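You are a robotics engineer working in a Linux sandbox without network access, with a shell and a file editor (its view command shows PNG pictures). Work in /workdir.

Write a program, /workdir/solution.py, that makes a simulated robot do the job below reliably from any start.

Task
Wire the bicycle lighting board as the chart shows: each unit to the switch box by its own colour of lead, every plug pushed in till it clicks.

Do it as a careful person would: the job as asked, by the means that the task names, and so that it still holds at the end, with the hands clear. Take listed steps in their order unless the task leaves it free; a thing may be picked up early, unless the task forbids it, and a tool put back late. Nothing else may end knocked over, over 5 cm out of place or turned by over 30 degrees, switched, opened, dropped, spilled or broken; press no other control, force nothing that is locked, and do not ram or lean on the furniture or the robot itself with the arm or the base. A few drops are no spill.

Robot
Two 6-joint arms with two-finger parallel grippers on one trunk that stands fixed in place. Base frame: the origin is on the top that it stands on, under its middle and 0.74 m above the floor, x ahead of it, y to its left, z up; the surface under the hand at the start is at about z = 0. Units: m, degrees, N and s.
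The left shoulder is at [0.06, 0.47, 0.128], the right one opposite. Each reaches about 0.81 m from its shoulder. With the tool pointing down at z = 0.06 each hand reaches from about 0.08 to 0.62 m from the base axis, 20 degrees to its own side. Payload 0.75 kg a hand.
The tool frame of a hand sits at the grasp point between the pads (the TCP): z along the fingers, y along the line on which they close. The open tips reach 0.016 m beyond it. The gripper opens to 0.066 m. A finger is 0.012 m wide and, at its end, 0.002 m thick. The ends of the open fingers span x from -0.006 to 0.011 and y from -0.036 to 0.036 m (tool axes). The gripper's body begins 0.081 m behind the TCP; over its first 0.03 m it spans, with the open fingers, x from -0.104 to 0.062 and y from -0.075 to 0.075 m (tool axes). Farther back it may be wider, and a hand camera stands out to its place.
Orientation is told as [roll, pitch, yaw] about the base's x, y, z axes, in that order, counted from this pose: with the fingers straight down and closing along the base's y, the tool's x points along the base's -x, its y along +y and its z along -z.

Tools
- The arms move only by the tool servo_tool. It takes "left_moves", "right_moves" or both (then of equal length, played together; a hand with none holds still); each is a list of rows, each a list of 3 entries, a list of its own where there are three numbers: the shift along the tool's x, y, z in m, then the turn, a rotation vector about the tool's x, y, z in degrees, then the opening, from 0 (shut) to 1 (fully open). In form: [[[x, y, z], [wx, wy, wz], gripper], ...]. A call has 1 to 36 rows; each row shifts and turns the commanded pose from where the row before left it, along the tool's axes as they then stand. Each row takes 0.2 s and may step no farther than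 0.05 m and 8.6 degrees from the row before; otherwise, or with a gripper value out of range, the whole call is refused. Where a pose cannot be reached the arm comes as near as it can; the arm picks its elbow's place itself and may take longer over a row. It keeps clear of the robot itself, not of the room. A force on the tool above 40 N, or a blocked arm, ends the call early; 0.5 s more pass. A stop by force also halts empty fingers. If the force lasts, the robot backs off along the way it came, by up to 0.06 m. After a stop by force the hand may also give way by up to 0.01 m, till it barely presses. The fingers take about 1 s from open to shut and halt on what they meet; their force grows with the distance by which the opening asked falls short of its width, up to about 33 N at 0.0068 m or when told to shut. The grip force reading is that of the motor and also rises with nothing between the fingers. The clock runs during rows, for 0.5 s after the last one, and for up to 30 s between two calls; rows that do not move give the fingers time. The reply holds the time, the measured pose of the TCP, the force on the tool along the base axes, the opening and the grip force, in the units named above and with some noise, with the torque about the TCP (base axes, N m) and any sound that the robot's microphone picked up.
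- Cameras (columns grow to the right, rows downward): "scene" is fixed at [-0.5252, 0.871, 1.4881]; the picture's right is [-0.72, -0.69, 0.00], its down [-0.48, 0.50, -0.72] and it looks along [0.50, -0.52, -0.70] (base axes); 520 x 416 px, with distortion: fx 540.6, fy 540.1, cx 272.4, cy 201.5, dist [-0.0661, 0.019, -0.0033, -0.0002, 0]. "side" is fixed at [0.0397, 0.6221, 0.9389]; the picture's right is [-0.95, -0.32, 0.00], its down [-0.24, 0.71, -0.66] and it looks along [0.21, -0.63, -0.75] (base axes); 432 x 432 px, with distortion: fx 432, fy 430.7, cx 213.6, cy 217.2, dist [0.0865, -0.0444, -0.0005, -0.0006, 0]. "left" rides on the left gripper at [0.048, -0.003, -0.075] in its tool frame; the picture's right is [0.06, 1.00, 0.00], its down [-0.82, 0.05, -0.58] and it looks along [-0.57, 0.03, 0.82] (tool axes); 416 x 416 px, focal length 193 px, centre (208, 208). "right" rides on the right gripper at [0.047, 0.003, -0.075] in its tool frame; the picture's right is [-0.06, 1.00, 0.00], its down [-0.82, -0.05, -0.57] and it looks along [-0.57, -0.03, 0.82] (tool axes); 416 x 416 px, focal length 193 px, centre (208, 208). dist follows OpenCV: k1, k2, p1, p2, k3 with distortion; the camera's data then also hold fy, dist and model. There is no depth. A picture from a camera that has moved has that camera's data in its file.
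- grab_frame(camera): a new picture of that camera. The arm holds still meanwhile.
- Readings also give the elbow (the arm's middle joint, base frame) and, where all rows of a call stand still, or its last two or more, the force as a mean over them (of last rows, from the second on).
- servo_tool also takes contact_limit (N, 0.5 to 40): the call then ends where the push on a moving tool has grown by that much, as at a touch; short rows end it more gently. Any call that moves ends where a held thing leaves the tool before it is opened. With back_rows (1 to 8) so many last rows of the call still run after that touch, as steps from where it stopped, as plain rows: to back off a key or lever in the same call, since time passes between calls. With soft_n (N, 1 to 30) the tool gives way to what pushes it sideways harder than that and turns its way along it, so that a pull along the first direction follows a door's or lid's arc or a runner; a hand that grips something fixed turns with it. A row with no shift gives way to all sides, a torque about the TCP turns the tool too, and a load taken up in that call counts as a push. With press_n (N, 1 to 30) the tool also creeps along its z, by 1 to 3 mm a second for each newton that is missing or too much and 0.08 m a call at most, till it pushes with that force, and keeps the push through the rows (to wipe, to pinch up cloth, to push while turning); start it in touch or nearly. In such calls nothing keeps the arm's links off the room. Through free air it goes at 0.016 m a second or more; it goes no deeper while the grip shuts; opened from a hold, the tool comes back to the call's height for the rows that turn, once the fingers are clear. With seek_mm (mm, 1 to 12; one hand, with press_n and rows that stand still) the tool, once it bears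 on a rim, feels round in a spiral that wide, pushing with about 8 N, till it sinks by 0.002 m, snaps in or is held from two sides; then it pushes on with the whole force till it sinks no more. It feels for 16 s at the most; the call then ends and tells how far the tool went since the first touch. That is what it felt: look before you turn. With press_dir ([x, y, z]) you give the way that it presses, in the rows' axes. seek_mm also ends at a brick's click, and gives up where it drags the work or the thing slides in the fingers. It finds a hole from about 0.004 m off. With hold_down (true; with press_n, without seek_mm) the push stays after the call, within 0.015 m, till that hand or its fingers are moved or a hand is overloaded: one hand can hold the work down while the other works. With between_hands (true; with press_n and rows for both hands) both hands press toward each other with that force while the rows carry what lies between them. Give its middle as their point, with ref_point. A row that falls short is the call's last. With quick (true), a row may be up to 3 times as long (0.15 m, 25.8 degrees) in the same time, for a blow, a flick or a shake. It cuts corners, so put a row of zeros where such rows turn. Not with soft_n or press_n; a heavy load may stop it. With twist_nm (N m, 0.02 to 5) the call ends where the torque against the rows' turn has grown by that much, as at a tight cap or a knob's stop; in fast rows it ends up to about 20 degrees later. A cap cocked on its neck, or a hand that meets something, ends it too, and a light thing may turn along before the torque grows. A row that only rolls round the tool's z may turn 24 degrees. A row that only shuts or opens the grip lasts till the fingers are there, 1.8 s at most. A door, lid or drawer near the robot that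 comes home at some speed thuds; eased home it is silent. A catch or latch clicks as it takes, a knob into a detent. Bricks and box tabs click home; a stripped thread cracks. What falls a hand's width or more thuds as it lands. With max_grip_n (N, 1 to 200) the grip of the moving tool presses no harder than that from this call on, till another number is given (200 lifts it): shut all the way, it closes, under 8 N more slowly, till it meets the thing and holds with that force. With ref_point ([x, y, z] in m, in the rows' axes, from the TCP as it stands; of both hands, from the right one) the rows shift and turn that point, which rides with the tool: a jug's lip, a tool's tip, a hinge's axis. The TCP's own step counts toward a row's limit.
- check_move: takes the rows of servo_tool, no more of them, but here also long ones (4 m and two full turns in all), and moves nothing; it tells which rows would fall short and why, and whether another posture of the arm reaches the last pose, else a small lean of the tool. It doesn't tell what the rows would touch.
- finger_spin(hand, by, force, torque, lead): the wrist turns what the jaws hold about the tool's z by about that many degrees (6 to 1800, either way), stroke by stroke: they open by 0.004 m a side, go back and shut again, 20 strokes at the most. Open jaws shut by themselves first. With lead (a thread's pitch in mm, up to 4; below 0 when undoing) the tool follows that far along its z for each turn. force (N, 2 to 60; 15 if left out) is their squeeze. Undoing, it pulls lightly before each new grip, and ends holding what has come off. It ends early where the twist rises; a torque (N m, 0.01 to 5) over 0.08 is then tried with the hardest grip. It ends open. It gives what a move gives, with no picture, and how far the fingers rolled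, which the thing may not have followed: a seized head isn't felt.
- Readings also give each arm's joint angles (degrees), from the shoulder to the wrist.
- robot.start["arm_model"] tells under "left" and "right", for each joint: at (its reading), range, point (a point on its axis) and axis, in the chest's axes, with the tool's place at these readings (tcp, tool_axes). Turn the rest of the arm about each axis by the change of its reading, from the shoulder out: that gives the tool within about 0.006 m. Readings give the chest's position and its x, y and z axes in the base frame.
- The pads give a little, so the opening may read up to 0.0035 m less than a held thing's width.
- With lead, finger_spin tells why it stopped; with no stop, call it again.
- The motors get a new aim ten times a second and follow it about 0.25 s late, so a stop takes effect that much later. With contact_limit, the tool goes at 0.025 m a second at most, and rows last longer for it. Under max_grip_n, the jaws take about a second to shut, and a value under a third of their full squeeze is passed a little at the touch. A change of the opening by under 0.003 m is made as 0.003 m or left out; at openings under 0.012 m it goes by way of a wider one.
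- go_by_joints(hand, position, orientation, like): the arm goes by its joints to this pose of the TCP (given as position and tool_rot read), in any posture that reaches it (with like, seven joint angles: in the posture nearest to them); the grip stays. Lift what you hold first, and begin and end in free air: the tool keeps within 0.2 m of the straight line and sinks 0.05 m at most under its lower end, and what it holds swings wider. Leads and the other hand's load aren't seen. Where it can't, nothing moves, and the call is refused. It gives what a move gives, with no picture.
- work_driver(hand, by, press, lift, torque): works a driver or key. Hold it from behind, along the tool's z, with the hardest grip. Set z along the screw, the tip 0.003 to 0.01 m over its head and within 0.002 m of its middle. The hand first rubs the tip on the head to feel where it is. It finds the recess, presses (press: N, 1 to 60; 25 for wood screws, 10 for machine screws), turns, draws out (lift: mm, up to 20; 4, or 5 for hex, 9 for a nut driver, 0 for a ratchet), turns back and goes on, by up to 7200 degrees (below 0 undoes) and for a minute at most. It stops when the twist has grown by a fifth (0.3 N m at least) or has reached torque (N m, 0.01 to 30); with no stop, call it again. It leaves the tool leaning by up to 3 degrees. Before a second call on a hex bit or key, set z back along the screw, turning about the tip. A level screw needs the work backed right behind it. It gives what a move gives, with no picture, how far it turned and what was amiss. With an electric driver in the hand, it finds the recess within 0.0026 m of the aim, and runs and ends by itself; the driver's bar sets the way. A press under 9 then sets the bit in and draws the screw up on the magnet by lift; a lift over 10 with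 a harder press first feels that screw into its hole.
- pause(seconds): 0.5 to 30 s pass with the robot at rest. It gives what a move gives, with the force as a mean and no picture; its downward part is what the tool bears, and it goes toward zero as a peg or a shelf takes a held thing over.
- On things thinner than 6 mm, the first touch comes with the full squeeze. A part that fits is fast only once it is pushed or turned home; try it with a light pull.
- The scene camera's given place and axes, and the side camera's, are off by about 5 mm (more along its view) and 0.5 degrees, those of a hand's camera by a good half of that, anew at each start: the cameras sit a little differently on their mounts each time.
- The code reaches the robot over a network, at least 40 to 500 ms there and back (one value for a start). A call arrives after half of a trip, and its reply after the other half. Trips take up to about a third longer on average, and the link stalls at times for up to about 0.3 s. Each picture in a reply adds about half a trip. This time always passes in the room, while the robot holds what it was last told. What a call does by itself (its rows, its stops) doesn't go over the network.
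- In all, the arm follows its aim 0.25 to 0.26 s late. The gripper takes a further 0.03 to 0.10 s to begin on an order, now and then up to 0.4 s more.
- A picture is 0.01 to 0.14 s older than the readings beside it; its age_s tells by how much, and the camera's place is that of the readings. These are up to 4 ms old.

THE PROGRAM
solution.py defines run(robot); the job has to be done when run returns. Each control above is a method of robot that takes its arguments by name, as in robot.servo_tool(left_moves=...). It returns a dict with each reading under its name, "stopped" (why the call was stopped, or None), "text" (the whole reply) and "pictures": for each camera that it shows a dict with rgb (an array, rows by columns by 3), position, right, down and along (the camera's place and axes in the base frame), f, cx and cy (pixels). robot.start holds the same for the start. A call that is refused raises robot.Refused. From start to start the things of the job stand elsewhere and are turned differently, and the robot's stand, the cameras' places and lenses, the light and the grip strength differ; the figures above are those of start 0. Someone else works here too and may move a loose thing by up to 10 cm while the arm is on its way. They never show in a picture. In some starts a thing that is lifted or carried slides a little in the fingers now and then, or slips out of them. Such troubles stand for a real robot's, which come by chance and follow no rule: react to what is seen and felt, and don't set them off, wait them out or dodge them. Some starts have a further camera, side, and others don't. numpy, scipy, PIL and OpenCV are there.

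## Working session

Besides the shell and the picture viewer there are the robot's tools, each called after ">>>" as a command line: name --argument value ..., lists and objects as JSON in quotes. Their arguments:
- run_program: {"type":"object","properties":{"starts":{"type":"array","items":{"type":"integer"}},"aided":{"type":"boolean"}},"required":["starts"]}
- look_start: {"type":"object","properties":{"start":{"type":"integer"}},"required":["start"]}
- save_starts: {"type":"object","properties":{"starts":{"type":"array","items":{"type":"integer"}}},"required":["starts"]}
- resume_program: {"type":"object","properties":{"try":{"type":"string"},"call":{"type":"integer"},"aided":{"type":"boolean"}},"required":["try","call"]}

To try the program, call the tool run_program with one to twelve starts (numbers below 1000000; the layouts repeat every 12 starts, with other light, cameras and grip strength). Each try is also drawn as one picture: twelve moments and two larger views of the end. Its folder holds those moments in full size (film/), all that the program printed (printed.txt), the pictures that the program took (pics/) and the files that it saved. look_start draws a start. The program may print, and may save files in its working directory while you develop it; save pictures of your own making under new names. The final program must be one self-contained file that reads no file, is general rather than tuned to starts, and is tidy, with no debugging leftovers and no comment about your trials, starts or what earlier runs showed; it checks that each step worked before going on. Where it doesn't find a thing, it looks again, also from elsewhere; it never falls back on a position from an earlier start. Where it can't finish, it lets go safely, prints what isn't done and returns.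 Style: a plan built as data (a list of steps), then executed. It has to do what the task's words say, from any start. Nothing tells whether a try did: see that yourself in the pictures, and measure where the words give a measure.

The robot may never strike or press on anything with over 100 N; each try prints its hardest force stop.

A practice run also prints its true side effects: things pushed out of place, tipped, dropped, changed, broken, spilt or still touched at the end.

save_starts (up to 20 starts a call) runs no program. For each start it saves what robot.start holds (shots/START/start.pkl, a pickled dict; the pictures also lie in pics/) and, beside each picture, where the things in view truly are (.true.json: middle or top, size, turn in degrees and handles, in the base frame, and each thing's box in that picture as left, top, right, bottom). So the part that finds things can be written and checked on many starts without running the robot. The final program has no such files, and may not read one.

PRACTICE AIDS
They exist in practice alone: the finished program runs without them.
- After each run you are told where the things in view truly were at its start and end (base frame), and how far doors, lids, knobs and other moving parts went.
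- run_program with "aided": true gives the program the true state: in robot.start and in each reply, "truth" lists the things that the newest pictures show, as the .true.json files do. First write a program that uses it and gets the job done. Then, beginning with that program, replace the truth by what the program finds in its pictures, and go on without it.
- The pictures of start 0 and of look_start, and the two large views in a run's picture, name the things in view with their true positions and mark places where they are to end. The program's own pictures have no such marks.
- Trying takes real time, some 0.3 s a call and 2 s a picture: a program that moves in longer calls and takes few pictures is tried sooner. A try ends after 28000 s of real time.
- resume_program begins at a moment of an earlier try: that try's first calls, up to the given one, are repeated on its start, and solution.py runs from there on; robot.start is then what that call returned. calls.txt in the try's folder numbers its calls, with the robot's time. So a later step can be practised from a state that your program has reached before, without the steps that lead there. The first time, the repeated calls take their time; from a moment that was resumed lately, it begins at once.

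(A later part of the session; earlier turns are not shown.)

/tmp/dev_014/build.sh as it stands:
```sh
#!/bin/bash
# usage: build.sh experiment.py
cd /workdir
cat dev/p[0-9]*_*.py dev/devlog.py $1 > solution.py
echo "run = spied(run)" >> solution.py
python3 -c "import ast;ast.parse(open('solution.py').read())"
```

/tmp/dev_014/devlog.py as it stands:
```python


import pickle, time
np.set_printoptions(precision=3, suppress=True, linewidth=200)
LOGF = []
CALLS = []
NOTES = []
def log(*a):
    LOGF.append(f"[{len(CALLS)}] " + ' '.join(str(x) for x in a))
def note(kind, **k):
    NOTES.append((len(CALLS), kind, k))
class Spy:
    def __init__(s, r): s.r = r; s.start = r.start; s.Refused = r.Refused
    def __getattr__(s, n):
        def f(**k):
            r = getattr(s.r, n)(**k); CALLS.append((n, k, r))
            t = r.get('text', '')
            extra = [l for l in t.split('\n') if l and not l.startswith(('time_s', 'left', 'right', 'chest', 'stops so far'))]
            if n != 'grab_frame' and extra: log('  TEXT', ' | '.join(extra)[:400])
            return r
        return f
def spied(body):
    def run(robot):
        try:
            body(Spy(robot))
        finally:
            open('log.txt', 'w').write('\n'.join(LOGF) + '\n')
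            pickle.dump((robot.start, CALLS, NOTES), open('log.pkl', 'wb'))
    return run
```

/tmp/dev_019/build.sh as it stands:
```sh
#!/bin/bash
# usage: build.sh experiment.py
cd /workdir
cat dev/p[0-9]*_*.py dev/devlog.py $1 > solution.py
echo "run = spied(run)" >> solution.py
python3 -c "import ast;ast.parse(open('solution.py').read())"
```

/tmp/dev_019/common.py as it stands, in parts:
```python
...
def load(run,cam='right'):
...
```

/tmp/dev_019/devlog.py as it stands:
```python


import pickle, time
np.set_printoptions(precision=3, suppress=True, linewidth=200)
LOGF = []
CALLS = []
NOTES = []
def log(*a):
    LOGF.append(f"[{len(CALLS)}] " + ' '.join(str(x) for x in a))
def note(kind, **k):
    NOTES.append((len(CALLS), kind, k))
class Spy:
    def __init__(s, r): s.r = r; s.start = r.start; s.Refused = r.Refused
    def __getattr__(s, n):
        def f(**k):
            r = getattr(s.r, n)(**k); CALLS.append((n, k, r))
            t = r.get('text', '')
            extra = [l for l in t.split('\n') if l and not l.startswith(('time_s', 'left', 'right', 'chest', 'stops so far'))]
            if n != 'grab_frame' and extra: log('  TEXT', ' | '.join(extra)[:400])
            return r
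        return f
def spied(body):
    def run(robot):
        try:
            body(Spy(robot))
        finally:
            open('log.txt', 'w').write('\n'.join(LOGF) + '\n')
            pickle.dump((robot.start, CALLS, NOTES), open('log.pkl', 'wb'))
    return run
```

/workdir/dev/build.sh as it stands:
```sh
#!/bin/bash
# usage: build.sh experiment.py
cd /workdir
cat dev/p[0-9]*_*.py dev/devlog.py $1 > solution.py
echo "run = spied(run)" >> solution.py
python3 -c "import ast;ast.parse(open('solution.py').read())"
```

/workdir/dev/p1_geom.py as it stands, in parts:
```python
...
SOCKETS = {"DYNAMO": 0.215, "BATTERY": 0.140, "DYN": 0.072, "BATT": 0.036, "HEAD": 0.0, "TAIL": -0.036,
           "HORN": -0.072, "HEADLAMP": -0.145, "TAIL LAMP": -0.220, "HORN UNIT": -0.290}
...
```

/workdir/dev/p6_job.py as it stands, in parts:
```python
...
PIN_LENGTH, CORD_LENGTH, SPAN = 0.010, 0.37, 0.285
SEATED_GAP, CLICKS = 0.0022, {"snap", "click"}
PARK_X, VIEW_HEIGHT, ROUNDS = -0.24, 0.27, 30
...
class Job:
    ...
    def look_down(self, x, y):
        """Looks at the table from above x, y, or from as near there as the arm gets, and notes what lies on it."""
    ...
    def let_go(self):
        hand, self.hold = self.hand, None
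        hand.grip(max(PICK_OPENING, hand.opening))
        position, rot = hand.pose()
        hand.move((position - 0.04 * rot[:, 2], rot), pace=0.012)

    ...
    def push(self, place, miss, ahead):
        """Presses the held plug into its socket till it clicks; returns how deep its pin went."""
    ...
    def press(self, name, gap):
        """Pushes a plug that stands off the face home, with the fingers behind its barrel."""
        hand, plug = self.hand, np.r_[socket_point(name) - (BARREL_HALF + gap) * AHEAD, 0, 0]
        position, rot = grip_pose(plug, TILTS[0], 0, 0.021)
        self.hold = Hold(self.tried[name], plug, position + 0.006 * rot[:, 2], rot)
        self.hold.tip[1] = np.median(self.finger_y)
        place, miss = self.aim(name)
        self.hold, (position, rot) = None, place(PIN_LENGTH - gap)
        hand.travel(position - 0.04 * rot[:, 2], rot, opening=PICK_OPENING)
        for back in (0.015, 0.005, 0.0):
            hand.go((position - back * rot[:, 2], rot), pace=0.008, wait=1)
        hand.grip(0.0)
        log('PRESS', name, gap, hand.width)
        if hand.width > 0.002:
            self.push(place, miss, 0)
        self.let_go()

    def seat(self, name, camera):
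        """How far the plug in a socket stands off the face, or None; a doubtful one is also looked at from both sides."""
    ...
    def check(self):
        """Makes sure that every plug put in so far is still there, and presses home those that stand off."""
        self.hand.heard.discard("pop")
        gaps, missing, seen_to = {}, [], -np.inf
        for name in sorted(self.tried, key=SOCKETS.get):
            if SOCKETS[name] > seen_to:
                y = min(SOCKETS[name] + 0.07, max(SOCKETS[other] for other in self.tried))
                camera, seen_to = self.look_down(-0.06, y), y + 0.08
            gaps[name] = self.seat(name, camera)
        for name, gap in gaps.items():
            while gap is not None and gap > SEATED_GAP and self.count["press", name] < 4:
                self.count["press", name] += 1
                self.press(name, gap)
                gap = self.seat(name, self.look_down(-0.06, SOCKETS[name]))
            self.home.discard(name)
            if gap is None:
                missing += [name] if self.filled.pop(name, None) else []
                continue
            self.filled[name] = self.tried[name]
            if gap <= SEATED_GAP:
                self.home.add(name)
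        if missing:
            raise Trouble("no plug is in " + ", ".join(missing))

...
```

>>> run_program --starts '[126,129]' --aided true

```text
start 126: the program ran to its end; ended at 611 s after 464 calls; force stops 0; side effects: light blue lead a is still touched; picture: runs/027_start126/film.png
truly, at the start (base frame, m): blue lead middle [0.215, 0.1, 0.003]; blue plug middle [0.319, 0.093, 0.006], turned 68.0 degrees; blue plug middle [0.295, 0.033, 0.006], turned 68.0 degrees; black lead middle [0.217, -0.078, 0.003]; black plug middle [0.315, -0.043, 0.006], turned 92.0 degrees; black plug middle [0.317, -0.107, 0.006], turned 92.0 degrees; white lead middle [0.234, -0.181, 0.003]; white plug middle [0.335, -0.155, 0.006], turned 86.0 degrees; white plug middle [0.331, -0.219, 0.006], turned 86.0 degrees; yellow lead middle [0.213, -0.263, 0.003]; yellow plug middle [0.317, -0.263, 0.006], turned 72.0 degrees; yellow plug middle [0.297, -0.324, 0.006], turned 72.0 degrees; red lead middle [0.275, -0.422, 0.003]; red plug middle [0.375, -0.394, 0.006], turned 88.0 degrees; red plug middle [0.373, -0.458, 0.006], turned 88.0 degrees; bell leaflet middle [0.572, 0.37, 0.133], turned -90.0 degrees
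truly, at the end (base frame, m): blue lead middle [0.229, 0.04, 0.018]; blue plug middle [0.311, 0.063, 0.069], turned 88.0 degrees; blue plug middle [0.331, -0.025, 0.006], turned 65.0 degrees; black lead middle [0.217, -0.078, 0.003]; black plug middle [0.315, -0.043, 0.006], turned 92.0 degrees; black plug middle [0.317, -0.107, 0.006], turned 92.0 degrees; white lead middle [0.234, -0.181, 0.003]; white plug middle [0.335, -0.155, 0.006], turned 86.0 degrees; white plug middle [0.331, -0.219, 0.006], turned 86.0 degrees; yellow lead middle [0.213, -0.263, 0.003]; yellow plug middle [0.317, -0.263, 0.006], turned 72.0 degrees; yellow plug middle [0.297, -0.324, 0.006], turned 72.0 degrees; red lead middle [0.275, -0.422, 0.003]; red plug middle [0.375, -0.394, 0.006], turned 88.0 degrees; red plug middle [0.373, -0.458, 0.006], turned 88.0 degrees; scrap tray middle [0.328, 0.2, 0.013], turned -90.0 degrees

start 129: the program ran to its end; ended at 452 s after 306 calls; force stops 0; side effects: light blue lead a is still touched; picture: runs/027_start129/film.png
truly, at the start (base frame, m): blue lead middle [0.32, 0.067, 0.003]; blue plug middle [0.42, 0.095, 0.006], turned 88.0 degrees; blue plug middle [0.417, 0.031, 0.006], turned 88.0 degrees; black lead middle [0.268, -0.031, 0.003]; black plug middle [0.37, -0.051, 0.006], turned 61.0 degrees; black plug middle [0.339, -0.107, 0.006], turned 61.0 degrees; white lead middle [0.309, -0.17, 0.004]; white plug middle [0.409, -0.139, 0.006], turned 85.0 degrees; white plug middle [0.403, -0.203, 0.006], turned 85.0 degrees; yellow lead middle [0.25, -0.262, 0.004]; yellow plug middle [0.331, -0.195, 0.006], turned 114.0 degrees; yellow plug middle [0.353, -0.255, 0.006], turned 108.0 degrees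; red lead middle [0.3, -0.323, 0.003]; red plug middle [0.404, -0.323, 0.006], turned 72.0 degrees; red plug middle [0.385, -0.384, 0.006], turned 72.0 degrees; thumb lever middle [0.296, 0.386, 0.056], turned to -0.0 degrees (shut 0.0, open 24.0)
truly, at the end (base frame, m): blue lead middle [0.29, 0.043, 0.019]; blue plug middle [0.359, 0.061, 0.07], turned 89.0 degrees; blue plug middle [0.409, 0.021, 0.006], turned 88.0 degrees; black lead middle [0.268, -0.031, 0.003]; black plug middle [0.37, -0.051, 0.006], turned 61.0 degrees; black plug middle [0.339, -0.107, 0.006], turned 61.0 degrees; white lead middle [0.309, -0.17, 0.004]; white plug middle [0.409, -0.139, 0.006], turned 85.0 degrees; white plug middle [0.403, -0.203, 0.006], turned 85.0 degrees; yellow lead middle [0.25, -0.262, 0.004]; yellow plug middle [0.331, -0.195, 0.006], turned 114.0 degrees; yellow plug middle [0.353, -0.255, 0.006], turned 108.0 degrees; red lead middle [0.3, -0.323, 0.003]; red plug middle [0.404, -0.323, 0.006], turned 72.0 degrees; red plug middle [0.385, -0.384, 0.006], turned 72.0 degrees; scrap tray middle [0.378, 0.2, 0.013], turned -90.0 degrees
truly, parts that move: thumb lever turns from 0 (shut) to 24 (open) degrees: -0 at the start, -0 to -0 on the way, -0 at the end
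```

```bash
cd /workdir; cat > dev/ab.py <<'E'
import sys,re,glob,os,collections
S=collections.defaultdict(list)
for g in sys.argv[1:]:
  for d in sorted(glob.glob(f'/workdir/runs/{g}')):
    out=[]
    for l in open(d+'/log.txt'):
        m=re.match(r'\[(\d+)\] +(.*)',l)
        if not m: continue
        t=m[2]
        if t.startswith('in hand'): ih=t[8:]
        if t.startswith('TROUBLE'): out.append(t+' '+ih)
        if t.startswith('PUSH'):
            tr=re.findall(r'(\d+):(\[[^\]]*\])(\[[^\]]*\])',t); v=t.split()[2]
            n19=sum(f=='19' for f,_,_ in tr)
            s=tr[-1][0]+('' if 'True' in t else '!')+(f'+{n19-1}' if n19>1 else '')
            S[v].append(s); out.append(v+s+'('+' '.join(re.findall(r'-?\d+\.?\d*',ih)[0:3:2])+')')
    print(os.path.basename(d),' '.join(out))
for k,v in sorted(S.items()): print(k,' '.join(v))
E
python3 dev/ab.py '027_*'
```

```text
027_start126 E19(1.1 -5.3) A17(1.8 -1.7) B17(1.7 0.5) C17(-0.5 -5.4) D19(1.4 1.6) D19+8(-0.4 -4.5) A22+12(-1.5 -3.9) B19+9(-2. -3.1) E13!(-4.2 0.4) C19(-4.6 -1.7) C19+12(-5. -0.5) D19+10(-7.5 -1.2) E19!+4(-6.8 9.9) TROUBLE the blue plug does not sit well in the fingers [-9.   1.7] -1.7 0.51 0.0109
027_start129 E19(-0.2 -3.1) A17(1. 0.7) B19+11(-0.3 1.9) C19!+2(-3.8 3.3) D17(-4.7 0.5) D15(-4.8 0.3) A19(-7. -1.3) B19(-6.8 -0.8) E19!+6(-5.7 3.5) TROUBLE the blue plug does not sit well in the fingers [-9.2  0.1] 0.2 0.53 0.0109
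A 17 22+12 17 19
B 17 19+9 19+11 19
C 17 19 19+12 19!+2
D 19 19+8 19+10 17 15
E 19 13! 19!+4 19 19!+6
```

```bash
cd /workdir; cat > dev/trace.py <<'E'
import re,glob,os,sys
for d in sorted(glob.glob('/workdir/runs/'+sys.argv[1])):
    n=0
    for l in open(d+'/log.txt'):
        m=re.match(r'\[(\d+)\] +(.*)',l)
        if not m: continue
        t=m[2]
        if t.startswith('in hand'): ih=t
        if t.startswith('PUSH'):
            n+=1
            if n>int(sys.argv[2]): break
            tr=re.findall(r'(\d+):(\[[^\]]*\])(\[[^\]]*\])',t)
            print(os.path.basename(d),m[1],t.split()[1:3],ih)
            print('   ',' '.join(f"{f}:{','.join(a[1:-1].split())}({','.join(b[1:-1].split())})" for f,a,b in tr if int(f)>=9))
E
python3 dev/trace.py '027_*' 8
```

```text
027_start126 61 ['True', 'E'] in hand [1.1 1.6] -5.3 0.43 0.0105
    9:0.9,0.9,0.(-10,-8,0) 11:1.,1.,0.(-11,-3,0) 13:2.4,1.1,0.3(-11,1,2) 15:3.1,1.1,0.4(-18,-11,-4) 17:4.2,1.7,0.3(-22,-12,-2) 19:8.1,1.6,1.8(-22,-12,-2)
027_start126 85 ['True', 'A'] in hand [1.8 1.4] -1.7 0.44 0.0105
    9:2.3,1.6,-0.3(-8,2,-1) 11:2.9,1.5,-0.3(-4,14,2) 13:3.6,1.6,3.2(-19,-13,-3) 15:4.7,2.,2.7(-12,5,4) 17:8.4,1.2,3.1(-10,9,5)
027_start126 116 ['True', 'B'] in hand [1.7 1.4] 0.5 0.44 0.0105
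    9:0.4,0.4,-1.5(-12,-9,-3) 9:1.8,1.4,-1.5(-13,-11,-2) 9:2.1,1.6,-1.4(-15,-14,-3) 11:2.9,1.6,-1.5(-11,-4,-1) 11:3.4,1.9,-1.2(-17,-15,-4) 11:4.1,1.9,-0.4(-19,-16,-4) 13:4.4,2.5,-0.9(-8,9,0) 15:4.5,2.8,-0.8(-15,-4,-6) 17:9.1,1.7,3.6(-21,-12,-6)
027_start126 146 ['True', 'C'] in hand [-0.5  1.5] -5.4 0.42 0.0105
    9:2.8,1.4,1.1(-12,-8,3) 9:3.6,1.3,1.(-13,-10,2) 11:4.2,1.5,1.1(-16,-11,1) 11:4.3,1.5,1.1(-15,-10,1) 11:4.6,1.6,0.9(-17,-12,2) 13:4.7,1.7,0.2(-12,2,4) 15:4.9,1.9,0.3(-17,-5,3) 17:9.6,2.,0.3(-21,-9,-2)
027_start126 174 ['True', 'D'] in hand [1.4 1.4] 1.6 0.46 0.0105
    9:3.8,1.5,0.(-7,2,-2) 11:4.9,1.8,-0.(-13,-4,1) 13:5.1,2.,0.1(-20,-15,-4) 15:5.2,1.9,0.1(-14,-2,-1) 17:5.5,2.,0.1(-14,2,2) 19:9.7,1.6,0.9(-18,-5,-2)
027_start126 210 ['True', 'D'] in hand [-0.4  1.5] -4.5 0.44 0.0105
    9:1.7,2.,0.(-5,4,-2) 11:2.3,1.9,1.3(-13,-5,-4) 11:2.9,2.1,2.1(-13,-6,-3) 11:3.,2.,2.1(-8,4,-1) 13:4.9,2.,1.6(-7,10,0) 15:5.6,2.5,1.9(-20,-12,2) 17:6.,3.1,0.1(-21,-11,1) 19:6.3,3.4,-0.4(-23,-12,2) 19:7.1,3.2,-0.5(-19,-4,4) 19:7.9,3.3,-1.8(-16,4,11) 19:8.,3.5,-1.9(-20,-7,9) 19:8.1,3.5,-2.(-25,-13,8) 19:8.2,3.5,-2.1(-25,-14,5) 19:8.3,3.5,-2.2(-22,-12,2) 19:8.2,3.6,-2.2(-22,-12,-3) 19:11.1,3.2,0.5(-20,-9,-5)
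027_start126 249 ['True', 'A'] in hand [-1.5  1.6] -3.9 0.45 0.0105
    9:3.5,1.7,0.7(-6,1,2) 11:3.7,1.9,0.7(-11,-4,-1) 13:4.5,2.,0.7(-14,-4,0) 15:6.2,2.4,-0.(-15,-5,-1) 17:6.3,2.6,-0.(-13,3,3) 19:6.6,2.8,0.(-18,-3,1) 19:6.7,2.8,0.(-18,-3,2) 19:7.,2.9,-0.(-21,-8,4) 19:7.2,2.6,-1.(-15,2,6) 19:7.2,2.6,-1.1(-15,5,8) 19:7.2,2.6,-1.3(-17,3,7) 19:7.2,2.9,-1.3(-19,-8,-3) 19:7.2,2.6,-1.1(-11,10,-3) 19:7.2,2.5,-1.(-5,21,-4) 19:7.,2.7,-0.5(-7,17,-6) 19:7.6,2.5,1.(-11,10,-8) 19:7.7,2.7,2.1(-9,15,-6) 19:7.7,2.4,2.6(-13,5,-6) 22:12.,1.2,3.3(-6,-12,-5)
027_start126 289 ['True', 'B'] in hand [-2.   1.5] -3.1 0.47 0.0105
    9:6.2,2.7,-1.1(-16,-14,1) 9:6.3,2.8,-1.5(-17,-16,0) 9:6.2,2.8,-1.6(-8,2,1) 11:6.5,3.1,-1.7(-4,15,-2) 11:6.5,3.1,-1.7(-4,14,-3) 11:6.5,3.2,-1.7(-4,14,-3) 13:6.5,3.2,-1.5(-5,16,-6) 15:6.9,3.4,-1.1(-6,17,-4) 17:7.7,3.2,-0.5(-12,7,-7) 19:8.3,3.3,0.(-18,-3,-4) 19:8.7,3.2,0.1(-16,5,4) 19:8.8,3.4,0.2(-24,-12,2) 19:8.9,3.4,0.2(-26,-17,2) 19:9.1,3.5,-0.1(-27,-17,5) 19:9.1,3.4,-0.3(-18,-1,9) 19:9.2,3.4,-0.3(-23,-11,4) 19:9.3,3.4,-0.2(-23,-12,1) 19:10.4,3.2,-0.(-15,1,1) 19:13.6,2.5,2.1(-18,-2,-1)
027_start129 61 ['True', 'E'] in hand [-0.2  0.1] -3.1 0.37 0.0105
    9:2.5,-0.1,0.9(-15,-12,0) 11:3.4,-0.4,0.6(-15,-8,2) 13:4.6,-0.1,0.6(-19,-14,0) 15:4.8,-0.,0.7(-22,-14,-1) 17:4.9,-0.3,0.7(-18,-5,1) 19:9.5,-0.6,0.2(-16,-3,0)
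027_start129 88 ['True', 'A'] in hand [ 1.  -0.1] 0.7 0.39 0.0109
    9:3.,-0.4,-0.7(-10,0,-7) 11:4.2,-0.4,0.4(-6,10,-6) 13:5.4,-0.2,4.(-14,-5,-5) 15:6.3,-0.2,3.7(-22,-14,-1) 17:11.,-0.7,1.6(-10,6,6)
027_start129 125 ['True', 'B'] in hand [-0.3  0. ] 1.9 0.43 0.0109
    9:5.5,0.3,-1.(-14,-12,-1) 11:6.,0.4,-0.9(-20,-18,-2) 13:6.1,0.3,-0.8(-24,-20,-2) 15:6.3,0.6,-0.7(-20,-8,0) 17:6.4,0.7,-0.8(-18,-2,1) 19:7.,1.,-0.9(-23,-11,0) 19:7.1,1.,-0.9(-24,-10,1) 19:7.3,1.,-1.(-23,-8,2) 19:7.9,1.2,-1.4(-21,-4,3) 19:8.5,0.9,-2.2(-29,-20,3) 19:8.7,0.9,-2.3(-27,-16,2) 19:8.7,0.8,-2.4(-26,-15,0) 19:9.4,0.8,-2.3(-15,6,1) 19:9.5,0.8,-2.1(-17,1,-7) 19:9.8,0.5,-1.4(-17,1,-7) 19:9.9,0.5,-1.2(-8,18,-4) 19:14.4,-0.7,2.8(-14,4,-10)
027_start129 160 ['False', 'C'] in hand [-3.8  0.1] 3.3 0.47 0.0109
    9:6.5,0.,-1.6(-9,0,-1) 9:6.7,-0.1,-1.6(-14,-9,-5) 9:6.6,-0.2,-1.5(-15,-12,-4) 11:6.6,-0.4,-1.2(-17,-13,-5) 11:6.6,-0.4,-1.3(-14,-8,-2) 11:6.7,-0.3,-1.3(-18,-12,-6) 13:10.,0.1,-1.(-5,13,0) 15:9.7,-0.6,-0.(-16,-4,-5) 17:9.9,-0.7,0.1(-17,-5,-4) 19:10.4,-0.4,0.4(-16,-1,-4) 19:10.7,-0.4,0.8(-23,-11,-4) 19:10.7,-0.1,0.4(2,4,0)
027_start129 181 ['True', 'D'] in hand [-4.7  0.1] 0.5 0.48 0.0109
    9:8.4,-0.1,-0.6(-16,-15,-4) 11:9.7,-0.1,-0.6(-18,-14,-4) 13:11.,0.1,-0.4(-12,3,2) 15:11.3,0.,-0.3(-23,-16,-3) 17:15.3,-0.7,1.2(-23,-15,-4)
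027_start129 207 ['True', 'D'] in hand [-4.8  0.1] 0.3 0.48 0.0105
    9:10.1,0.9,-0.8(-8,2,3) 11:10.8,1.1,-0.6(-21,-18,-2) 13:12.1,0.7,0.1(-22,-16,-2) 15:16.3,0.3,2.2(-19,-7,0)
027_start129 233 ['True', 'A'] in hand [-7.   0.2] -1.3 0.48 0.0105
    9:7.8,-0.5,0.5(-11,-8,-2) 11:8.5,0.1,0.1(-15,-10,-4) 13:9.5,0.2,0.2(-10,0,-2) 15:11.1,-0.1,1.3(-19,-11,-3) 17:12.,-0.1,1.3(-19,-8,-1) 19:16.7,-0.2,2.3(-10,9,0)
027_start129 261 ['True', 'B'] in hand [-6.8  0.2] -0.8 0.48 0.0109
    9:9.8,0.5,0.5(-10,-5,-6) 11:10.7,0.6,0.8(-2,11,-4) 13:11.6,-0.2,3.7(-18,-13,-3) 15:12.1,-0.2,3.6(-18,-11,1) 17:12.8,-0.,3.3(-22,-12,2) 19:16.2,-0.1,3.4(-15,-3,1)
```

```bash
cd /workdir; cat > dev/e32.py <<'E'


# practice only: the first push into each socket is cut short, to exercise the pressing home
_insert = Job.insert
def _weak_insert(self, name):
    global PUSHES
    full = PUSHES
    if self.count['weak', name] == 0:
        self.count['weak', name] += 1
        PUSHES = full[:6]
    try:
        return _insert(self, name)
    finally:
        PUSHES = full
Job.insert = _weak_insert
E
bash dev/build.sh dev/e32.py
```

```text
(no output)
```

>>> run_program --starts '[126,129,124]' --aided true

```text
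start 126: the program ran to its end; ended at 1340 s after 940 calls; force stops 0; side effects: none; picture: runs/028_start126/film.png
truly, at the start (base frame, m): blue lead middle [0.215, 0.1, 0.003]; blue plug middle [0.319, 0.093, 0.006], turned 68.0 degrees; blue plug middle [0.295, 0.033, 0.006], turned 68.0 degrees; black lead middle [0.217, -0.078, 0.003]; black plug middle [0.315, -0.043, 0.006], turned 92.0 degrees; black plug middle [0.317, -0.107, 0.006], turned 92.0 degrees; white lead middle [0.234, -0.181, 0.003]; white plug middle [0.335, -0.155, 0.006], turned 86.0 degrees; white plug middle [0.331, -0.219, 0.006], turned 86.0 degrees; yellow lead middle [0.213, -0.263, 0.003]; yellow plug middle [0.317, -0.263, 0.006], turned 72.0 degrees; yellow plug middle [0.297, -0.324, 0.006], turned 72.0 degrees; red lead middle [0.275, -0.422, 0.003]; red plug middle [0.375, -0.394, 0.006], turned 88.0 degrees; red plug middle [0.373, -0.458, 0.006], turned 88.0 degrees; bell leaflet middle [0.572, 0.37, 0.133], turned -90.0 degrees
truly, at the end (base frame, m): blue lead middle [0.325, -0.297, 0.023]; blue plug middle [0.4, -0.375, 0.045], turned 90.0 degrees; blue plug middle [0.4, -0.191, 0.044], turned 91.0 degrees; black lead middle [0.31, -0.002, 0.024]; black plug middle [0.4, 0.06, 0.045], turned 92.0 degrees; black plug middle [0.4, -0.083, 0.045], turned 90.0 degrees; white lead middle [0.334, -0.344, 0.024]; white plug middle [0.4, -0.445, 0.045], turned 90.0 degrees; white plug middle [0.4, -0.227, 0.045], turned 90.0 degrees; yellow lead middle [0.309, -0.225, 0.022]; yellow plug middle [0.4, -0.155, 0.045], turned 90.0 degrees; yellow plug middle [0.4, -0.3, 0.045], turned 91.0 degrees; red lead middle [0.322, -0.058, 0.024]; red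 plug middle [0.4, -0.119, 0.045], turned 90.0 degrees; red plug middle [0.399, -0.016, 0.046], turned 92.0 degrees; bell leaflet middle [0.572, 0.37, 0.133], turned -90.0 degrees

start 129: the program ran to its end; ended at 1497 s after 928 calls; force stops 0; side effects: none; picture: runs/028_start129/film.png
truly, at the start (base frame, m): blue lead middle [0.32, 0.067, 0.003]; blue plug middle [0.42, 0.095, 0.006], turned 88.0 degrees; blue plug middle [0.417, 0.031, 0.006], turned 88.0 degrees; black lead middle [0.268, -0.031, 0.003]; black plug middle [0.37, -0.051, 0.006], turned 61.0 degrees; black plug middle [0.339, -0.107, 0.006], turned 61.0 degrees; white lead middle [0.309, -0.17, 0.004]; white plug middle [0.409, -0.139, 0.006], turned 85.0 degrees; white plug middle [0.403, -0.203, 0.006], turned 85.0 degrees; yellow lead middle [0.25, -0.262, 0.004]; yellow plug middle [0.331, -0.195, 0.006], turned 114.0 degrees; yellow plug middle [0.353, -0.255, 0.006], turned 108.0 degrees; red lead middle [0.3, -0.323, 0.003]; red plug middle [0.404, -0.323, 0.006], turned 72.0 degrees; red plug middle [0.385, -0.384, 0.006], turned 72.0 degrees; thumb lever middle [0.296, 0.386, 0.056], turned to -0.0 degrees (shut 0.0, open 24.0)
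truly, at the end (base frame, m): blue lead middle [0.376, -0.297, 0.025]; blue plug middle [0.45, -0.375, 0.046], turned 89.0 degrees; blue plug middle [0.45, -0.191, 0.044], turned 90.0 degrees; black lead middle [0.36, -0.003, 0.025]; black plug middle [0.45, 0.06, 0.045], turned 90.0 degrees; black plug middle [0.45, -0.083, 0.045], turned 91.0 degrees; white lead middle [0.382, -0.343, 0.025]; white plug middle [0.45, -0.445, 0.045], turned 90.0 degrees; white plug middle [0.45, -0.227, 0.045], turned 90.0 degrees; yellow lead middle [0.374, -0.255, 0.03]; yellow plug middle [0.45, -0.155, 0.045], turned 90.0 degrees; yellow plug middle [0.45, -0.3, 0.046], turned 91.0 degrees; red lead middle [0.37, -0.064, 0.024]; red plug middle [0.45, -0.119, 0.045], turned 90.0 degrees; red plug middle [0.449, -0.015, 0.044], turned 92.0 degrees; thumb lever middle [0.296, 0.386, 0.056], turned to -0.0 degrees (shut 0.0, open 24.0)
truly, parts that move: thumb lever turns from 0 (shut) to 24 (open) degrees: -0 at the start, -0 to -0 on the way, -0 at the end

start 124: the program ran to its end; ended at 1373 s after 808 calls; force stops 0; side effects: none; picture: runs/028_start124/film.png
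truly, at the start (base frame, m): blue lead middle [0.23, 0.018, 0.003]; blue plug middle [0.312, 0.083, 0.006], turned 111.0 degrees; blue plug middle [0.334, 0.023, 0.006], turned 111.0 degrees; black lead middle [0.182, -0.098, 0.003]; black plug middle [0.276, -0.052, 0.006], turned 98.0 degrees; black plug middle [0.285, -0.116, 0.006], turned 97.0 degrees; white lead middle [0.263, -0.162, 0.003]; white plug middle [0.367, -0.147, 0.006], turned 80.0 degrees; white plug middle [0.356, -0.21, 0.006], turned 80.0 degrees; yellow lead middle [0.177, -0.3, 0.003]; yellow plug middle [0.271, -0.255, 0.006], turned 98.0 degrees; yellow plug middle [0.279, -0.318, 0.006], turned 98.0 degrees; red lead middle [0.258, -0.385, 0.003]; red plug middle [0.359, -0.359, 0.006], turned 87.0 degrees; red plug middle [0.355, -0.423, 0.006], turned 87.0 degrees; thumb lever middle [0.246, 0.386, 0.056], turned to -0.0 degrees (shut 0.0, open 24.0)
truly, at the end (base frame, m): blue lead middle [0.327, -0.3, 0.023]; blue plug middle [0.398, -0.374, 0.045], turned 89.0 degrees; blue plug middle [0.399, -0.191, 0.044], turned 90.0 degrees; black lead middle [0.309, -0.012, 0.023]; black plug middle [0.4, 0.06, 0.045], turned 91.0 degrees; black plug middle [0.4, -0.083, 0.045], turned 92.0 degrees; white lead middle [0.333, -0.343, 0.023]; white plug middle [0.4, -0.445, 0.045], turned 91.0 degrees; white plug middle [0.4, -0.227, 0.045], turned 90.0 degrees; yellow lead middle [0.309, -0.225, 0.022]; yellow plug middle [0.4, -0.155, 0.045], turned 90.0 degrees; yellow plug middle [0.4, -0.3, 0.045], turned 90.0 degrees; red lead middle [0.321, -0.055, 0.026]; red plug middle [0.4, -0.119, 0.045], turned 89.0 degrees; red plug middle [0.399, -0.016, 0.046], turned 93.0 degrees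; thumb lever middle [0.246, 0.386, 0.056], turned to -0.0 degrees (shut 0.0, open 24.0)
truly, parts that move: thumb lever turns from 0 (shut) to 24 (open) degrees: -0 at the start, -0 to -0 on the way, -0 at the end
```

```bash
cd /workdir; python3 dev/summ.py '028_*' | cut -c1-600; grep -E "PRESS TAIL LAMP|SEAT TAIL LAMP" runs/028_start124/log.txt; grep -A6 "PRESS TAIL LAMP" runs/028_start124/log.txt | cut -c1-900
```

```text
028_start124 blareyebluwh snaps 9 11! 19 11! 19 11! 17 11! 19/14 11! 19/18 11! 17 11! 19 11! 11! 17 11! 17 | hand max x 2.1 rise 5.6 min score 0.19 [(5.5,0.73),(5.0,0.73),(6.0,0.7)] [(4.0,0.76),(4.5,0.75),(4.0,0.76)] [(4.5,0.66),(5.0,0.61),(4.5,0.62)] [(4.5,0.59),(4.5,0.6),(4.5,0.58)] [(4.5,0.62),(5.0,0.63),(4.5,0.61)] [(4.5,0.63),(4.5,0.63),(4.5,0.61)] [(5.0,0.63),(5.0,0.62),(4.5,0.62)] [(4.5,0.81),(4.5,0.8),(4.5,0.78)] [(5.0,0.8),(4.5,0.81),(4.5,0.78)]
     126 PRESS DYNAMO 0.0055 0.0055
     186 PRESS DYN 0.004 0.0055
     290 PRESS BATT 0.0045000000000000005 0.0056
     349 PRESS BATTERY 0.0045000000000000005 0.0052
     456 PRESS HEAD 0.0045000000000000005 0.0058
     531 PRESS HEADLAMP 0.0045000000000000005 0.0052
     602 PRESS TAIL 0.005000000000000001 0.0056
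     717 PRESS HORN 0.0045000000000000005 0.005
     784 PRESS HORN UNIT 0.0045000000000000005 0.0058
028_start126 yereblublawh snaps 10 11! 19/18 11! 19 11! 17 11! 19/20 11! 19 11! 19 11! 19/14 11! 11! 19 11! 17 11! 15 | hand max x 1.6 rise 5.6 min score 0.14 [(6.0,0.61),(7.0,0.63),(6.0,0.63)] [(5.0,0.63),(5.0,0.64),(5.0,0.62)] [(6.0,0.62),(6.0,0.63),(5.5,0.63)] [(5.5,0.59),(5.5,0.6),(5.0,0.58)] [(6.0,0.65),(6.5,0.64),(6.0,0.67)] [(4.5,0.7),(4.5,0.66),(4.5,0.7)] [(5.0,0.74),(4.5,0.77),(5.0,0.73)] [(5.0,0.76),(5.0,0.76),(4.5,0.76)] [(5.5,0.81),(5.0,0.8),(5.0,0.79)] [(3.5,0.79),(4.5,0.81),(4.0,0.8)]
     126 PRESS HEAD 0.006 0.0056
     192 PRESS HEADLAMP 0.005000000000000001 0.0056
     385 PRESS BATT 0.006 0.0053
     446 PRESS BATTERY 0.0055 0.0037
     526 PRESS TAIL 0.006 0.0053
     591 PRESS TAIL LAMP 0.0045000000000000005 0.005
     663 PRESS DYNAMO 0.005000000000000001 0.0056
     774 PRESS DYN 0.005000000000000001 0.0053
     852 PRESS HORN 0.005000000000000001 0.005
     917 PRESS HORN UNIT 0.004 0.0053
028_start129 rewhyeblubla snaps 10 11! 19/19 11! 19/13 11! 19/19 11! 17 11! 15 11! 19/18 11! 19/16 11! 19/13 11! 22!/23 19 11! 17 | hand max x 2.3 rise 5.9 min score 0.21 [(4.5,0.62),(4.5,0.64),(4.5,0.65)] [(5.0,0.59),(4.5,0.61),(4.5,0.58)] [(5.5,0.79),(5.5,0.79),(6.0,0.78)] [(4.5,0.8),(4.0,0.82),(4.0,0.79)] [(4.5,0.65),(4.5,0.63),(4.0,0.63)] [(4.5,0.61),(4.5,0.64),(4.5,0.64)] [(4.5,0.66),(4.5,0.65),(5.0,0.67)] [(5.0,0.66),(4.5,0.65),(4.5,0.68)] [(5.5,0.74),(5.0,0.76),(5.0,0.74)] [(4.5,0.74),(4.0,0.75),(4.0,0.72)] [(5.0,0.77),(5.0,0.77),(5.5,0.76)]
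     147 PRESS BATT 0.0045000000000000005 0.0056
     214 PRESS BATTERY 0.0045000000000000005 0.0056
     320 PRESS HORN 0.0055 0.0053
     419 PRESS HORN UNIT 0.004 0.0056
     491 PRESS HEADLAMP 0.0045000000000000005 0.0049
     556 PRESS HEAD 0.0045000000000000005 0.0056
     637 PRESS TAIL 0.0045000000000000005 0.0053
     703 PRESS TAIL LAMP 0.0045000000000000005 0.0038
     778 PRESS DYNAMO 0.005000000000000001 0.0049
     801 stopped in row 3 (right hand): the arm was blocked; the commanded pose is now the mea
     815 PRESS DYNAMO 0.004 0.0053
     906 PRESS DYN 0.005000000000000001 0.0053
[656] SEAT TAIL LAMP [(1.0, 0.7)]
[704] SEAT TAIL LAMP [(1.5, 0.7)]
[775] SEAT TAIL LAMP [(2.0, 0.67)]
[803] SEAT TAIL LAMP [(1.5, 0.65)]
```

```bash
cd /workdir; awk -F'[][]' '$2>=630 && $2<=660' runs/028_start124/log.txt | grep -v " look " | cut -c1-900; echo; cat runs/02[1-8]_*/log.txt | grep SEAT | python3 -c "
import sys,re,collections
c=collections.Counter()
for l in sys.stdin:
    v=re.findall(r'\((-?[\d.]+), ([\d.]+)\)',l)
    if len(v)==1: c[float(v[0][0])]+=1
print(sorted(c.items()))"
```

```text
[636] down [0.1 0.1 1.3] [-1.3 -4.7  3.8] aside [0. 0. 0.] [94. 20.  0.]
[637] grip 0.0104 [-2.3 -0.  15.1] 20.2
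[639] in hand [0.2 1.7] -3.4 0.43 0.0104
[640] carried True
[641] in hand [-0.1  1.7] -4.8 0.46 0.0104
[645] approach TAIL LAMP [-3.4 -0.5 -0.5]
[651] PUSH False 6.5 1:[-0.7  1.   0.4][-6 -2 -1] 3:[ 2.1 -0.2  0.5][-6 -2  1] 5:[ 4.7 -0.4  0.3][-12  -3   2] 7:[ 5.6 -0.2  0.2][-16  -4   2] 9:[ 6.2 -0.   0.1][-17  -4   4] 11:[ 6.6 -0.   0.1][-21  -5   3]
[656] SEAT TAIL LAMP [(1.0, 0.7)]
[656] SEAT HEADLAMP [(0.0, 0.59)]
[658] SEAT TAIL [(0.5, 0.66)]
[658] SEAT HEAD [(0.5, 0.57)]
[658] SEAT BATT [(0.0, 0.57)]
[658] SEAT DYN [(-0.5, 0.71)]
[660] SEAT BATTERY [(0.5, 0.55)]
[660] SEAT DYNAMO [(-1.0, 0.71)]

[(-1.5, 1), (-1.0, 45), (-0.5, 138), (0.0, 161), (0.5, 122), (1.0, 20), (1.5, 4), (2.0, 1)]
```

```bash
cd /workdir; python3 - <<'E'
import pickle,numpy as np
start,C,N=pickle.load(open('runs/028_start124/log.pkl','rb'))
for k in range(645,660):
    n,kw,r=C[k]
    t=[l for l in r['text'].split('\n') if l and not l.startswith(('time_s','left','right','chest'))]
    tr=[(e['name'],e.get('centre')) for e in r.get('truth',[]) if e['name']=='blue plug']
    print(k+1,n,r.get('time_s'),r.get('right_position'),t,tr)
print()
for k,(n,kw,r) in enumerate(C):
    if k>656 and n=='grab_frame':
        tr=[e.get('centre') for e in r.get('truth',[]) if e['name']=='blue plug' and e['centre'][1]<-0.3]
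        if tr: print(k+1,tr,end='; ')
print()
print([ (k+1,n) for k,(n,kw,r) in enumerate(C) if 'heard' in r['text']])
E
```

```text
646 servo_tool 1092.3 [0.3824, -0.3708, 0.0587] [] [('blue plug', [0.389, -0.374, 0.045]), ('blue plug', [0.399, -0.191, 0.044])]
647 servo_tool 1094.0 [0.3853, -0.372, 0.0589] [] [('blue plug', [0.391, -0.375, 0.045]), ('blue plug', [0.399, -0.191, 0.044])]
648 servo_tool 1095.6 [0.3878, -0.3719, 0.0586] [] [('blue plug', [0.394, -0.375, 0.045]), ('blue plug', [0.399, -0.191, 0.044])]
649 servo_tool 1097.3 [0.3888, -0.3719, 0.0587] [] [('blue plug', [0.395, -0.375, 0.045]), ('blue plug', [0.399, -0.191, 0.044])]
650 servo_tool 1099.0 [0.3894, -0.3717, 0.0586] [] [('blue plug', [0.396, -0.375, 0.045]), ('blue plug', [0.399, -0.191, 0.044])]
651 servo_tool 1100.6 [0.3898, -0.3717, 0.0586] [] [('blue plug', [0.396, -0.375, 0.045]), ('blue plug', [0.399, -0.191, 0.044])]
652 servo_tool 1102.0 [0.3921, -0.3717, 0.0587] [] [('blue plug', [0.398, -0.374, 0.045]), ('blue plug', [0.399, -0.191, 0.044])]
653 servo_tool 1104.1 [0.3917, -0.3707, 0.0584] [] [('blue plug', [0.398, -0.374, 0.045]), ('blue plug', [0.399, -0.191, 0.044])]
654 servo_tool 1105.8 [0.3796, -0.3715, 0.0966] [] [('blue plug', [0.398, -0.374, 0.045]), ('blue plug', [0.399, -0.191, 0.044])]
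655 servo_tool 1108.1 [0.408, -0.3094, 0.1955] [] [('blue plug', [0.398, -0.374, 0.045]), ('blue plug', [0.399, -0.191, 0.044])]
656 grab_frame None None ['taken'] [('blue plug', [0.398, -0.374, 0.045]), ('blue plug', [0.399, -0.191, 0.044])]
657 servo_tool 1111.9 [0.4068, -0.119, 0.1999] [] [('blue plug', [0.398, -0.374, 0.045]), ('blue plug', [0.399, -0.191, 0.044])]
658 grab_frame None None ['taken'] [('blue plug', [0.398, -0.374, 0.045]), ('blue plug', [0.399, -0.191, 0.044])]
659 servo_tool 1116.0 [0.3732, -0.0045, 0.1984] [] [('blue plug', [0.398, -0.374, 0.045]), ('blue plug', [0.399, -0.191, 0.044])]
660 grab_frame None None ['taken'] [('blue plug', [0.398, -0.374, 0.045]), ('blue plug', [0.399, -0.191, 0.044])]

658 [[0.398, -0.374, 0.045]]; 660 [[0.398, -0.374, 0.045]]; 662 [[0.398, -0.374, 0.045]]; 664 [[0.398, -0.374, 0.045]]; 666 [[0.398, -0.374, 0.045]]; 668 [[0.398, -0.374, 0.045]]; 670 [[0.398, -0.374, 0.045]]; 672 [[0.398, -0.374, 0.045]]; 674 [[0.398, -0.374, 0.045]]; 676 [[0.398, -0.374, 0.045]]; 687 [[0.398, -0.374, 0.045]]; 689 [[0.398, -0.374, 0.045]]; 704 [[0.398, -0.374, 0.045]]; 706 [[0.398, -0.374, 0.045]]; 708 [[0.398, -0.374, 0.045]]; 710 [[0.398, -0.374, 0.045]]; 712 [[0.398, -0.374, 0.045]]; 733 [[0.398, -0.374, 0.045]]; 735 [[0.398, -0.374, 0.045]]; 737 [[0.398, -0.374, 0.045]]; 739 [[0.398, -0.374, 0.045]]; 741 [[0.398, -0.374, 0.045]]; 743 [[0.398, -0.374, 0.045]]; 754 [[0.398, -0.374, 0.045]]; 756 [[0.398, -0.374, 0.045]]; 771 [[0.398, -0.374, 0.045]]; 773 [[0.398, -0.374, 0.045]]; 775 [[0.398, -0.374, 0.045]]; 777 [[0.398, -0.374, 0.045]]; 779 [[0.398, -0.374, 0.045]]; 801 [[0.398, -0.374, 0.045]]; 803 [[0.398, -0.374, 0.045]]; 805 [[0.398, -0.374, 0.045]]; 807 [[0.398, -0.374, 0.045]]; 
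[(136, 'servo_tool'), (196, 'servo_tool'), (299, 'servo_tool'), (363, 'servo_tool'), (474, 'servo_tool'), (540, 'servo_tool'), (613, 'servo_tool'), (727, 'servo_tool'), (795, 'servo_tool')]
```

```bash
cd /workdir; python3 - <<'E'
import pickle,numpy as np,glob,os,re
for d in sorted(glob.glob('runs/0*')):
    if not os.path.exists(d+'/log.pkl'): continue
    try: L=pickle.load(open(d+'/log.pkl','rb'))
    except Exception as e: continue
    start,C=L[0],L[1]
    if 'truth' not in start: continue
    s=[(e['name'],np.array(e['centre'])) for e in start['truth'] if 'centre' in e]
    worst=(0,'')
    for k,(n,kw,r) in enumerate(C):
        if n=='servo_tool' and any(row[2]==0 for v in kw.values() if isinstance(v,list) for row in v): break
        for e in r.get('truth',[]):
            c=[np.linalg.norm(p-e['centre']) for nm,p in s if nm==e['name']]
            if c and min(c)>worst[0]: worst=(round(min(c),3),e['name'],k)
    print(os.path.basename(d),k,worst,end=' | ')
E
```

```text
Traceback (most recent call last):
  File "<stdin>", line 7, in <module>
ValueError: The truth value of an array with more than one element is ambiguous. Use a.any() or a.all()
```

```bash
cd /workdir; python3 - <<'E'
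import pickle,numpy as np,glob,os,re
for d in sorted(glob.glob('runs/0[12]*')):
    if not os.path.exists(d+'/log.pkl'): continue
    try: L=pickle.load(open(d+'/log.pkl','rb'))
    except Exception as e: continue
    start,C=L[0],L[1]
    if not isinstance(start,dict) or 'truth' not in start: continue
    s=[(e['name'],np.array(e['centre'])) for e in start['truth'] if 'centre' in e]
    worst=(0,'')
    for k,(n,kw,r) in enumerate(C):
        if n=='servo_tool' and any(row[2]==0 for v in kw.values() if isinstance(v,list) for row in v): break
        for e in r.get('truth',[]):
            c=[np.linalg.norm(p-e['centre']) for nm,p in s if nm==e['name']]
            if c and min(c)>worst[0]: worst=(round(float(min(c)),3),e['name'],k)
    print(os.path.basename(d),k,worst,end=' | ')
E
```

```text
010_start1 25 (0, '') | 012_start0 28 (0, '') | 012_start1 28 (0, '') | 012_start10 28 (0, '') | 012_start11 28 (0, '') | 012_start2 28 (0, '') | 012_start3 28 (0, '') | 012_start4 28 (0, '') | 012_start5 28 (0, '') | 012_start6 28 (0, '') | 012_start7 28 (0, '') | 012_start8 28 (0, '') | 012_start9 28 (0, '') | 013_start13 30 (0, '') | 013_start14 30 (0, '') | 013_start18 30 (0, '') | 014_start12 41 (0, '') | 014_start14 41 (0, '') | 014_start18 41 (0, '') | 015_start23 41 (0, '') | 015_start24 41 (0.001, 'black plug', 40) | 015_start26 41 (0.001, 'blue plug', 40) | 018_start15 40 (0, '') | 018_start16 40 (0, '') | 018_start17 40 (0, '') | 018_start24 40 (0.001, 'blue plug', 34) | 019_start19 40 (0, '') | 019_start20 40 (0, '') | 019_start21 40 (0, '') | 019_start22 40 (0, '') | 019_start25 40 (0, '') | 020_start19 27 (0, '') | 020_start24 27 (0, '') | 020_start27 27 (0, '') | 022_start102 42 (0, '') | 022_start103 41 (0, '') | 022_start105 42 (0, '') | 022_start108 42 (0.001, 'black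 lead', 41) | 022_start109 42 (0, '') | 022_start110 42 (0, '') | 023_start110 42 (0, '') | 023_start111 42 (0, '') | 023_start112 42 (0, '') | 023_start113 42 (0, '') | 024_start24 0 (0, '') | 026_start110 42 (0, '') | 026_start120 42 (0, '') | 026_start121 42 (0, '') | 026_start126 42 (0, '') | 026_start127 42 (0, '') | 026_start129 42 (0, '') | 026_start130 43 (0, '') | 026_start131 42 (0, '') | 027_start126 42 (0, '') | 027_start129 42 (0, '') | 028_start124 42 (0, '') | 028_start126 43 (0, '') | 028_start129 42 (0, '') | 
```

```bash
cd /workdir; cp -r dev /tmp/dev_028 2>/dev/null; python3 - <<'E'
p='dev/p6_job.py'; s=open(p).read()
s=s.replace('''SEATED_GAP, CLICKS = 0.0022, {"snap", "click"}''','''SEATED_GAP, FLUSH_GAP, CLICKS = 0.0022, 0.0012, {"snap", "click"}''')
s=s.replace('''        """Pushes a plug that stands off the face home, with the fingers behind its barrel."""''','''        """Pushes on a plug that is in its socket, with the fingers behind its barrel; returns whether it clicked."""''')
s=s.replace('''        if hand.width > 0.002:
            self.push(place, miss, 0)
        self.let_go()
''','''        clicked = hand.width > 0.002 and self.push(place, miss, 0) == PIN_LENGTH
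        self.let_go()
        return clicked
''')
a=s.index('''        for name, gap in gaps.items():
            while gap is not None and gap > SEATED_GAP''')
b=s.index('''        if missing:''')
s=s[:a]+'''        for name, gap in gaps.items():
            if gap is None or gap > SEATED_GAP:
                self.home.discard(name)
            while gap is not None and name not in self.home and self.count["press", name] < 6:
                self.count["press", name] += 1
                allowed = SEATED_GAP if self.press(name, gap) else FLUSH_GAP
                gap = self.seat(name, self.look_down(-0.06, SOCKETS[name]))
                if gap is not None and gap <= allowed:
                    self.home.add(name)
            if gap is not None:
                self.filled[name] = self.tried[name]
            elif self.filled.pop(name, None):
                missing.append(name)
'''+s[b:]
s=s.replace('''and presses home those that stand off."""''','''and presses home those that have not clicked."""''')
open(p,'w').write(s)
E
cat > dev/e33.py <<'E'


# practice only: some first pushes are cut short, some clicks go unheard, and some plugs are let slide in the fingers
_insert = Job.insert
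def _weak_insert(self, name):
    global PUSHES, CLICKS
    full, clicks = PUSHES, CLICKS
    k = list(SOCKETS).index(name)
    if self.count['weak', name] == 0:
        self.count['weak', name] += 1
        if k % 4 == 0:
            PUSHES = full[:6]
        if k in (1, 6):
            CLICKS = {'nothing'}
            log('TROUBLE injected deafness', name)
    try:
        return _insert(self, name)
    finally:
        if CLICKS is not clicks: self.hand.heard -= clicks
        PUSHES, CLICKS = full, clicks
Job.insert = _weak_insert
E
bash dev/build.sh dev/e33.py
```

```text
(no output)
```

>>> run_program --starts '[124,123]' --aided true

```text
start 124: the program ran to its end; ended at 1298 s after 768 calls; force stops 0; side effects: none; picture: runs/029_start124/film.png
truly, at the start (base frame, m): blue lead middle [0.23, 0.018, 0.003]; blue plug middle [0.312, 0.083, 0.006], turned 111.0 degrees; blue plug middle [0.334, 0.023, 0.006], turned 111.0 degrees; black lead middle [0.182, -0.098, 0.003]; black plug middle [0.276, -0.052, 0.006], turned 98.0 degrees; black plug middle [0.285, -0.116, 0.006], turned 97.0 degrees; white lead middle [0.263, -0.162, 0.003]; white plug middle [0.367, -0.147, 0.006], turned 80.0 degrees; white plug middle [0.356, -0.21, 0.006], turned 80.0 degrees; yellow lead middle [0.177, -0.3, 0.003]; yellow plug middle [0.271, -0.255, 0.006], turned 98.0 degrees; yellow plug middle [0.279, -0.318, 0.006], turned 98.0 degrees; red lead middle [0.258, -0.385, 0.003]; red plug middle [0.359, -0.359, 0.006], turned 87.0 degrees; red plug middle [0.355, -0.423, 0.006], turned 87.0 degrees; thumb lever middle [0.246, 0.386, 0.056], turned to -0.0 degrees (shut 0.0, open 24.0)
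truly, at the end (base frame, m): blue lead middle [0.329, -0.3, 0.024]; blue plug middle [0.4, -0.375, 0.046], turned 90.0 degrees; blue plug middle [0.4, -0.191, 0.045], turned 90.0 degrees; black lead middle [0.308, -0.009, 0.023]; black plug middle [0.4, 0.06, 0.045], turned 90.0 degrees; black plug middle [0.4, -0.083, 0.045], turned 90.0 degrees; white lead middle [0.331, -0.342, 0.024]; white plug middle [0.4, -0.445, 0.045], turned 90.0 degrees; white plug middle [0.4, -0.227, 0.045], turned 91.0 degrees; yellow lead middle [0.309, -0.226, 0.021]; yellow plug middle [0.4, -0.155, 0.044], turned 91.0 degrees; yellow plug middle [0.4, -0.3, 0.045], turned 90.0 degrees; red lead middle [0.321, -0.054, 0.026]; red plug middle [0.4, -0.119, 0.044], turned 90.0 degrees; red plug middle [0.399, -0.015, 0.046], turned 88.0 degrees; thumb lever middle [0.246, 0.386, 0.056], turned to -0.0 degrees (shut 0.0, open 24.0)
truly, parts that move: thumb lever turns from 0 (shut) to 24 (open) degrees: -0 at the start, -0 to -0 on the way, -0 at the end

start 123: the program ran to its end; ended at 1310 s after 886 calls; force stops 0; side effects: none; picture: runs/029_start123/film.png
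truly, at the start (base frame, m): blue lead middle [0.167, 0.05, 0.003]; blue plug middle [0.27, 0.037, 0.006], turned 65.0 degrees; blue plug middle [0.243, -0.021, 0.006], turned 65.0 degrees; black lead middle [0.268, -0.105, 0.003]; black plug middle [0.362, -0.061, 0.006], turned 97.0 degrees; black plug middle [0.37, -0.124, 0.006], turned 97.0 degrees; white lead middle [0.231, -0.206, 0.003]; white plug middle [0.324, -0.159, 0.006], turned 99.0 degrees; white plug middle [0.334, -0.222, 0.006], turned 99.0 degrees; yellow lead middle [0.193, -0.29, 0.003]; yellow plug middle [0.292, -0.256, 0.006], turned 91.0 degrees; yellow plug middle [0.293, -0.32, 0.006], turned 91.0 degrees; red lead middle [0.265, -0.331, 0.004]; red plug middle [0.364, -0.296, 0.006], turned 93.0 degrees; red plug middle [0.364, -0.36, 0.006], turned 94.0 degrees; bell leaflet middle [0.572, 0.37, 0.133], turned -90.0 degrees
truly, at the end (base frame, m): blue lead middle [0.325, -0.297, 0.024]; blue plug middle [0.4, -0.375, 0.046], turned 92.0 degrees; blue plug middle [0.4, -0.191, 0.045], turned 91.0 degrees; black lead middle [0.308, -0.011, 0.023]; black plug middle [0.4, 0.06, 0.045], turned 92.0 degrees; black plug middle [0.4, -0.083, 0.045], turned 91.0 degrees; white lead middle [0.33, -0.341, 0.025]; white plug middle [0.4, -0.445, 0.045], turned 91.0 degrees; white plug middle [0.399, -0.227, 0.046], turned 89.0 degrees; yellow lead middle [0.309, -0.225, 0.022]; yellow plug middle [0.4, -0.155, 0.045], turned 90.0 degrees; yellow plug middle [0.4, -0.3, 0.045], turned 90.0 degrees; red lead middle [0.314, -0.062, 0.034]; red plug middle [0.4, -0.119, 0.045], turned 90.0 degrees; red plug middle [0.4, -0.015, 0.045], turned 88.0 degrees; bell leaflet middle [0.572, 0.37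, 0.133], turned -90.0 degrees
```

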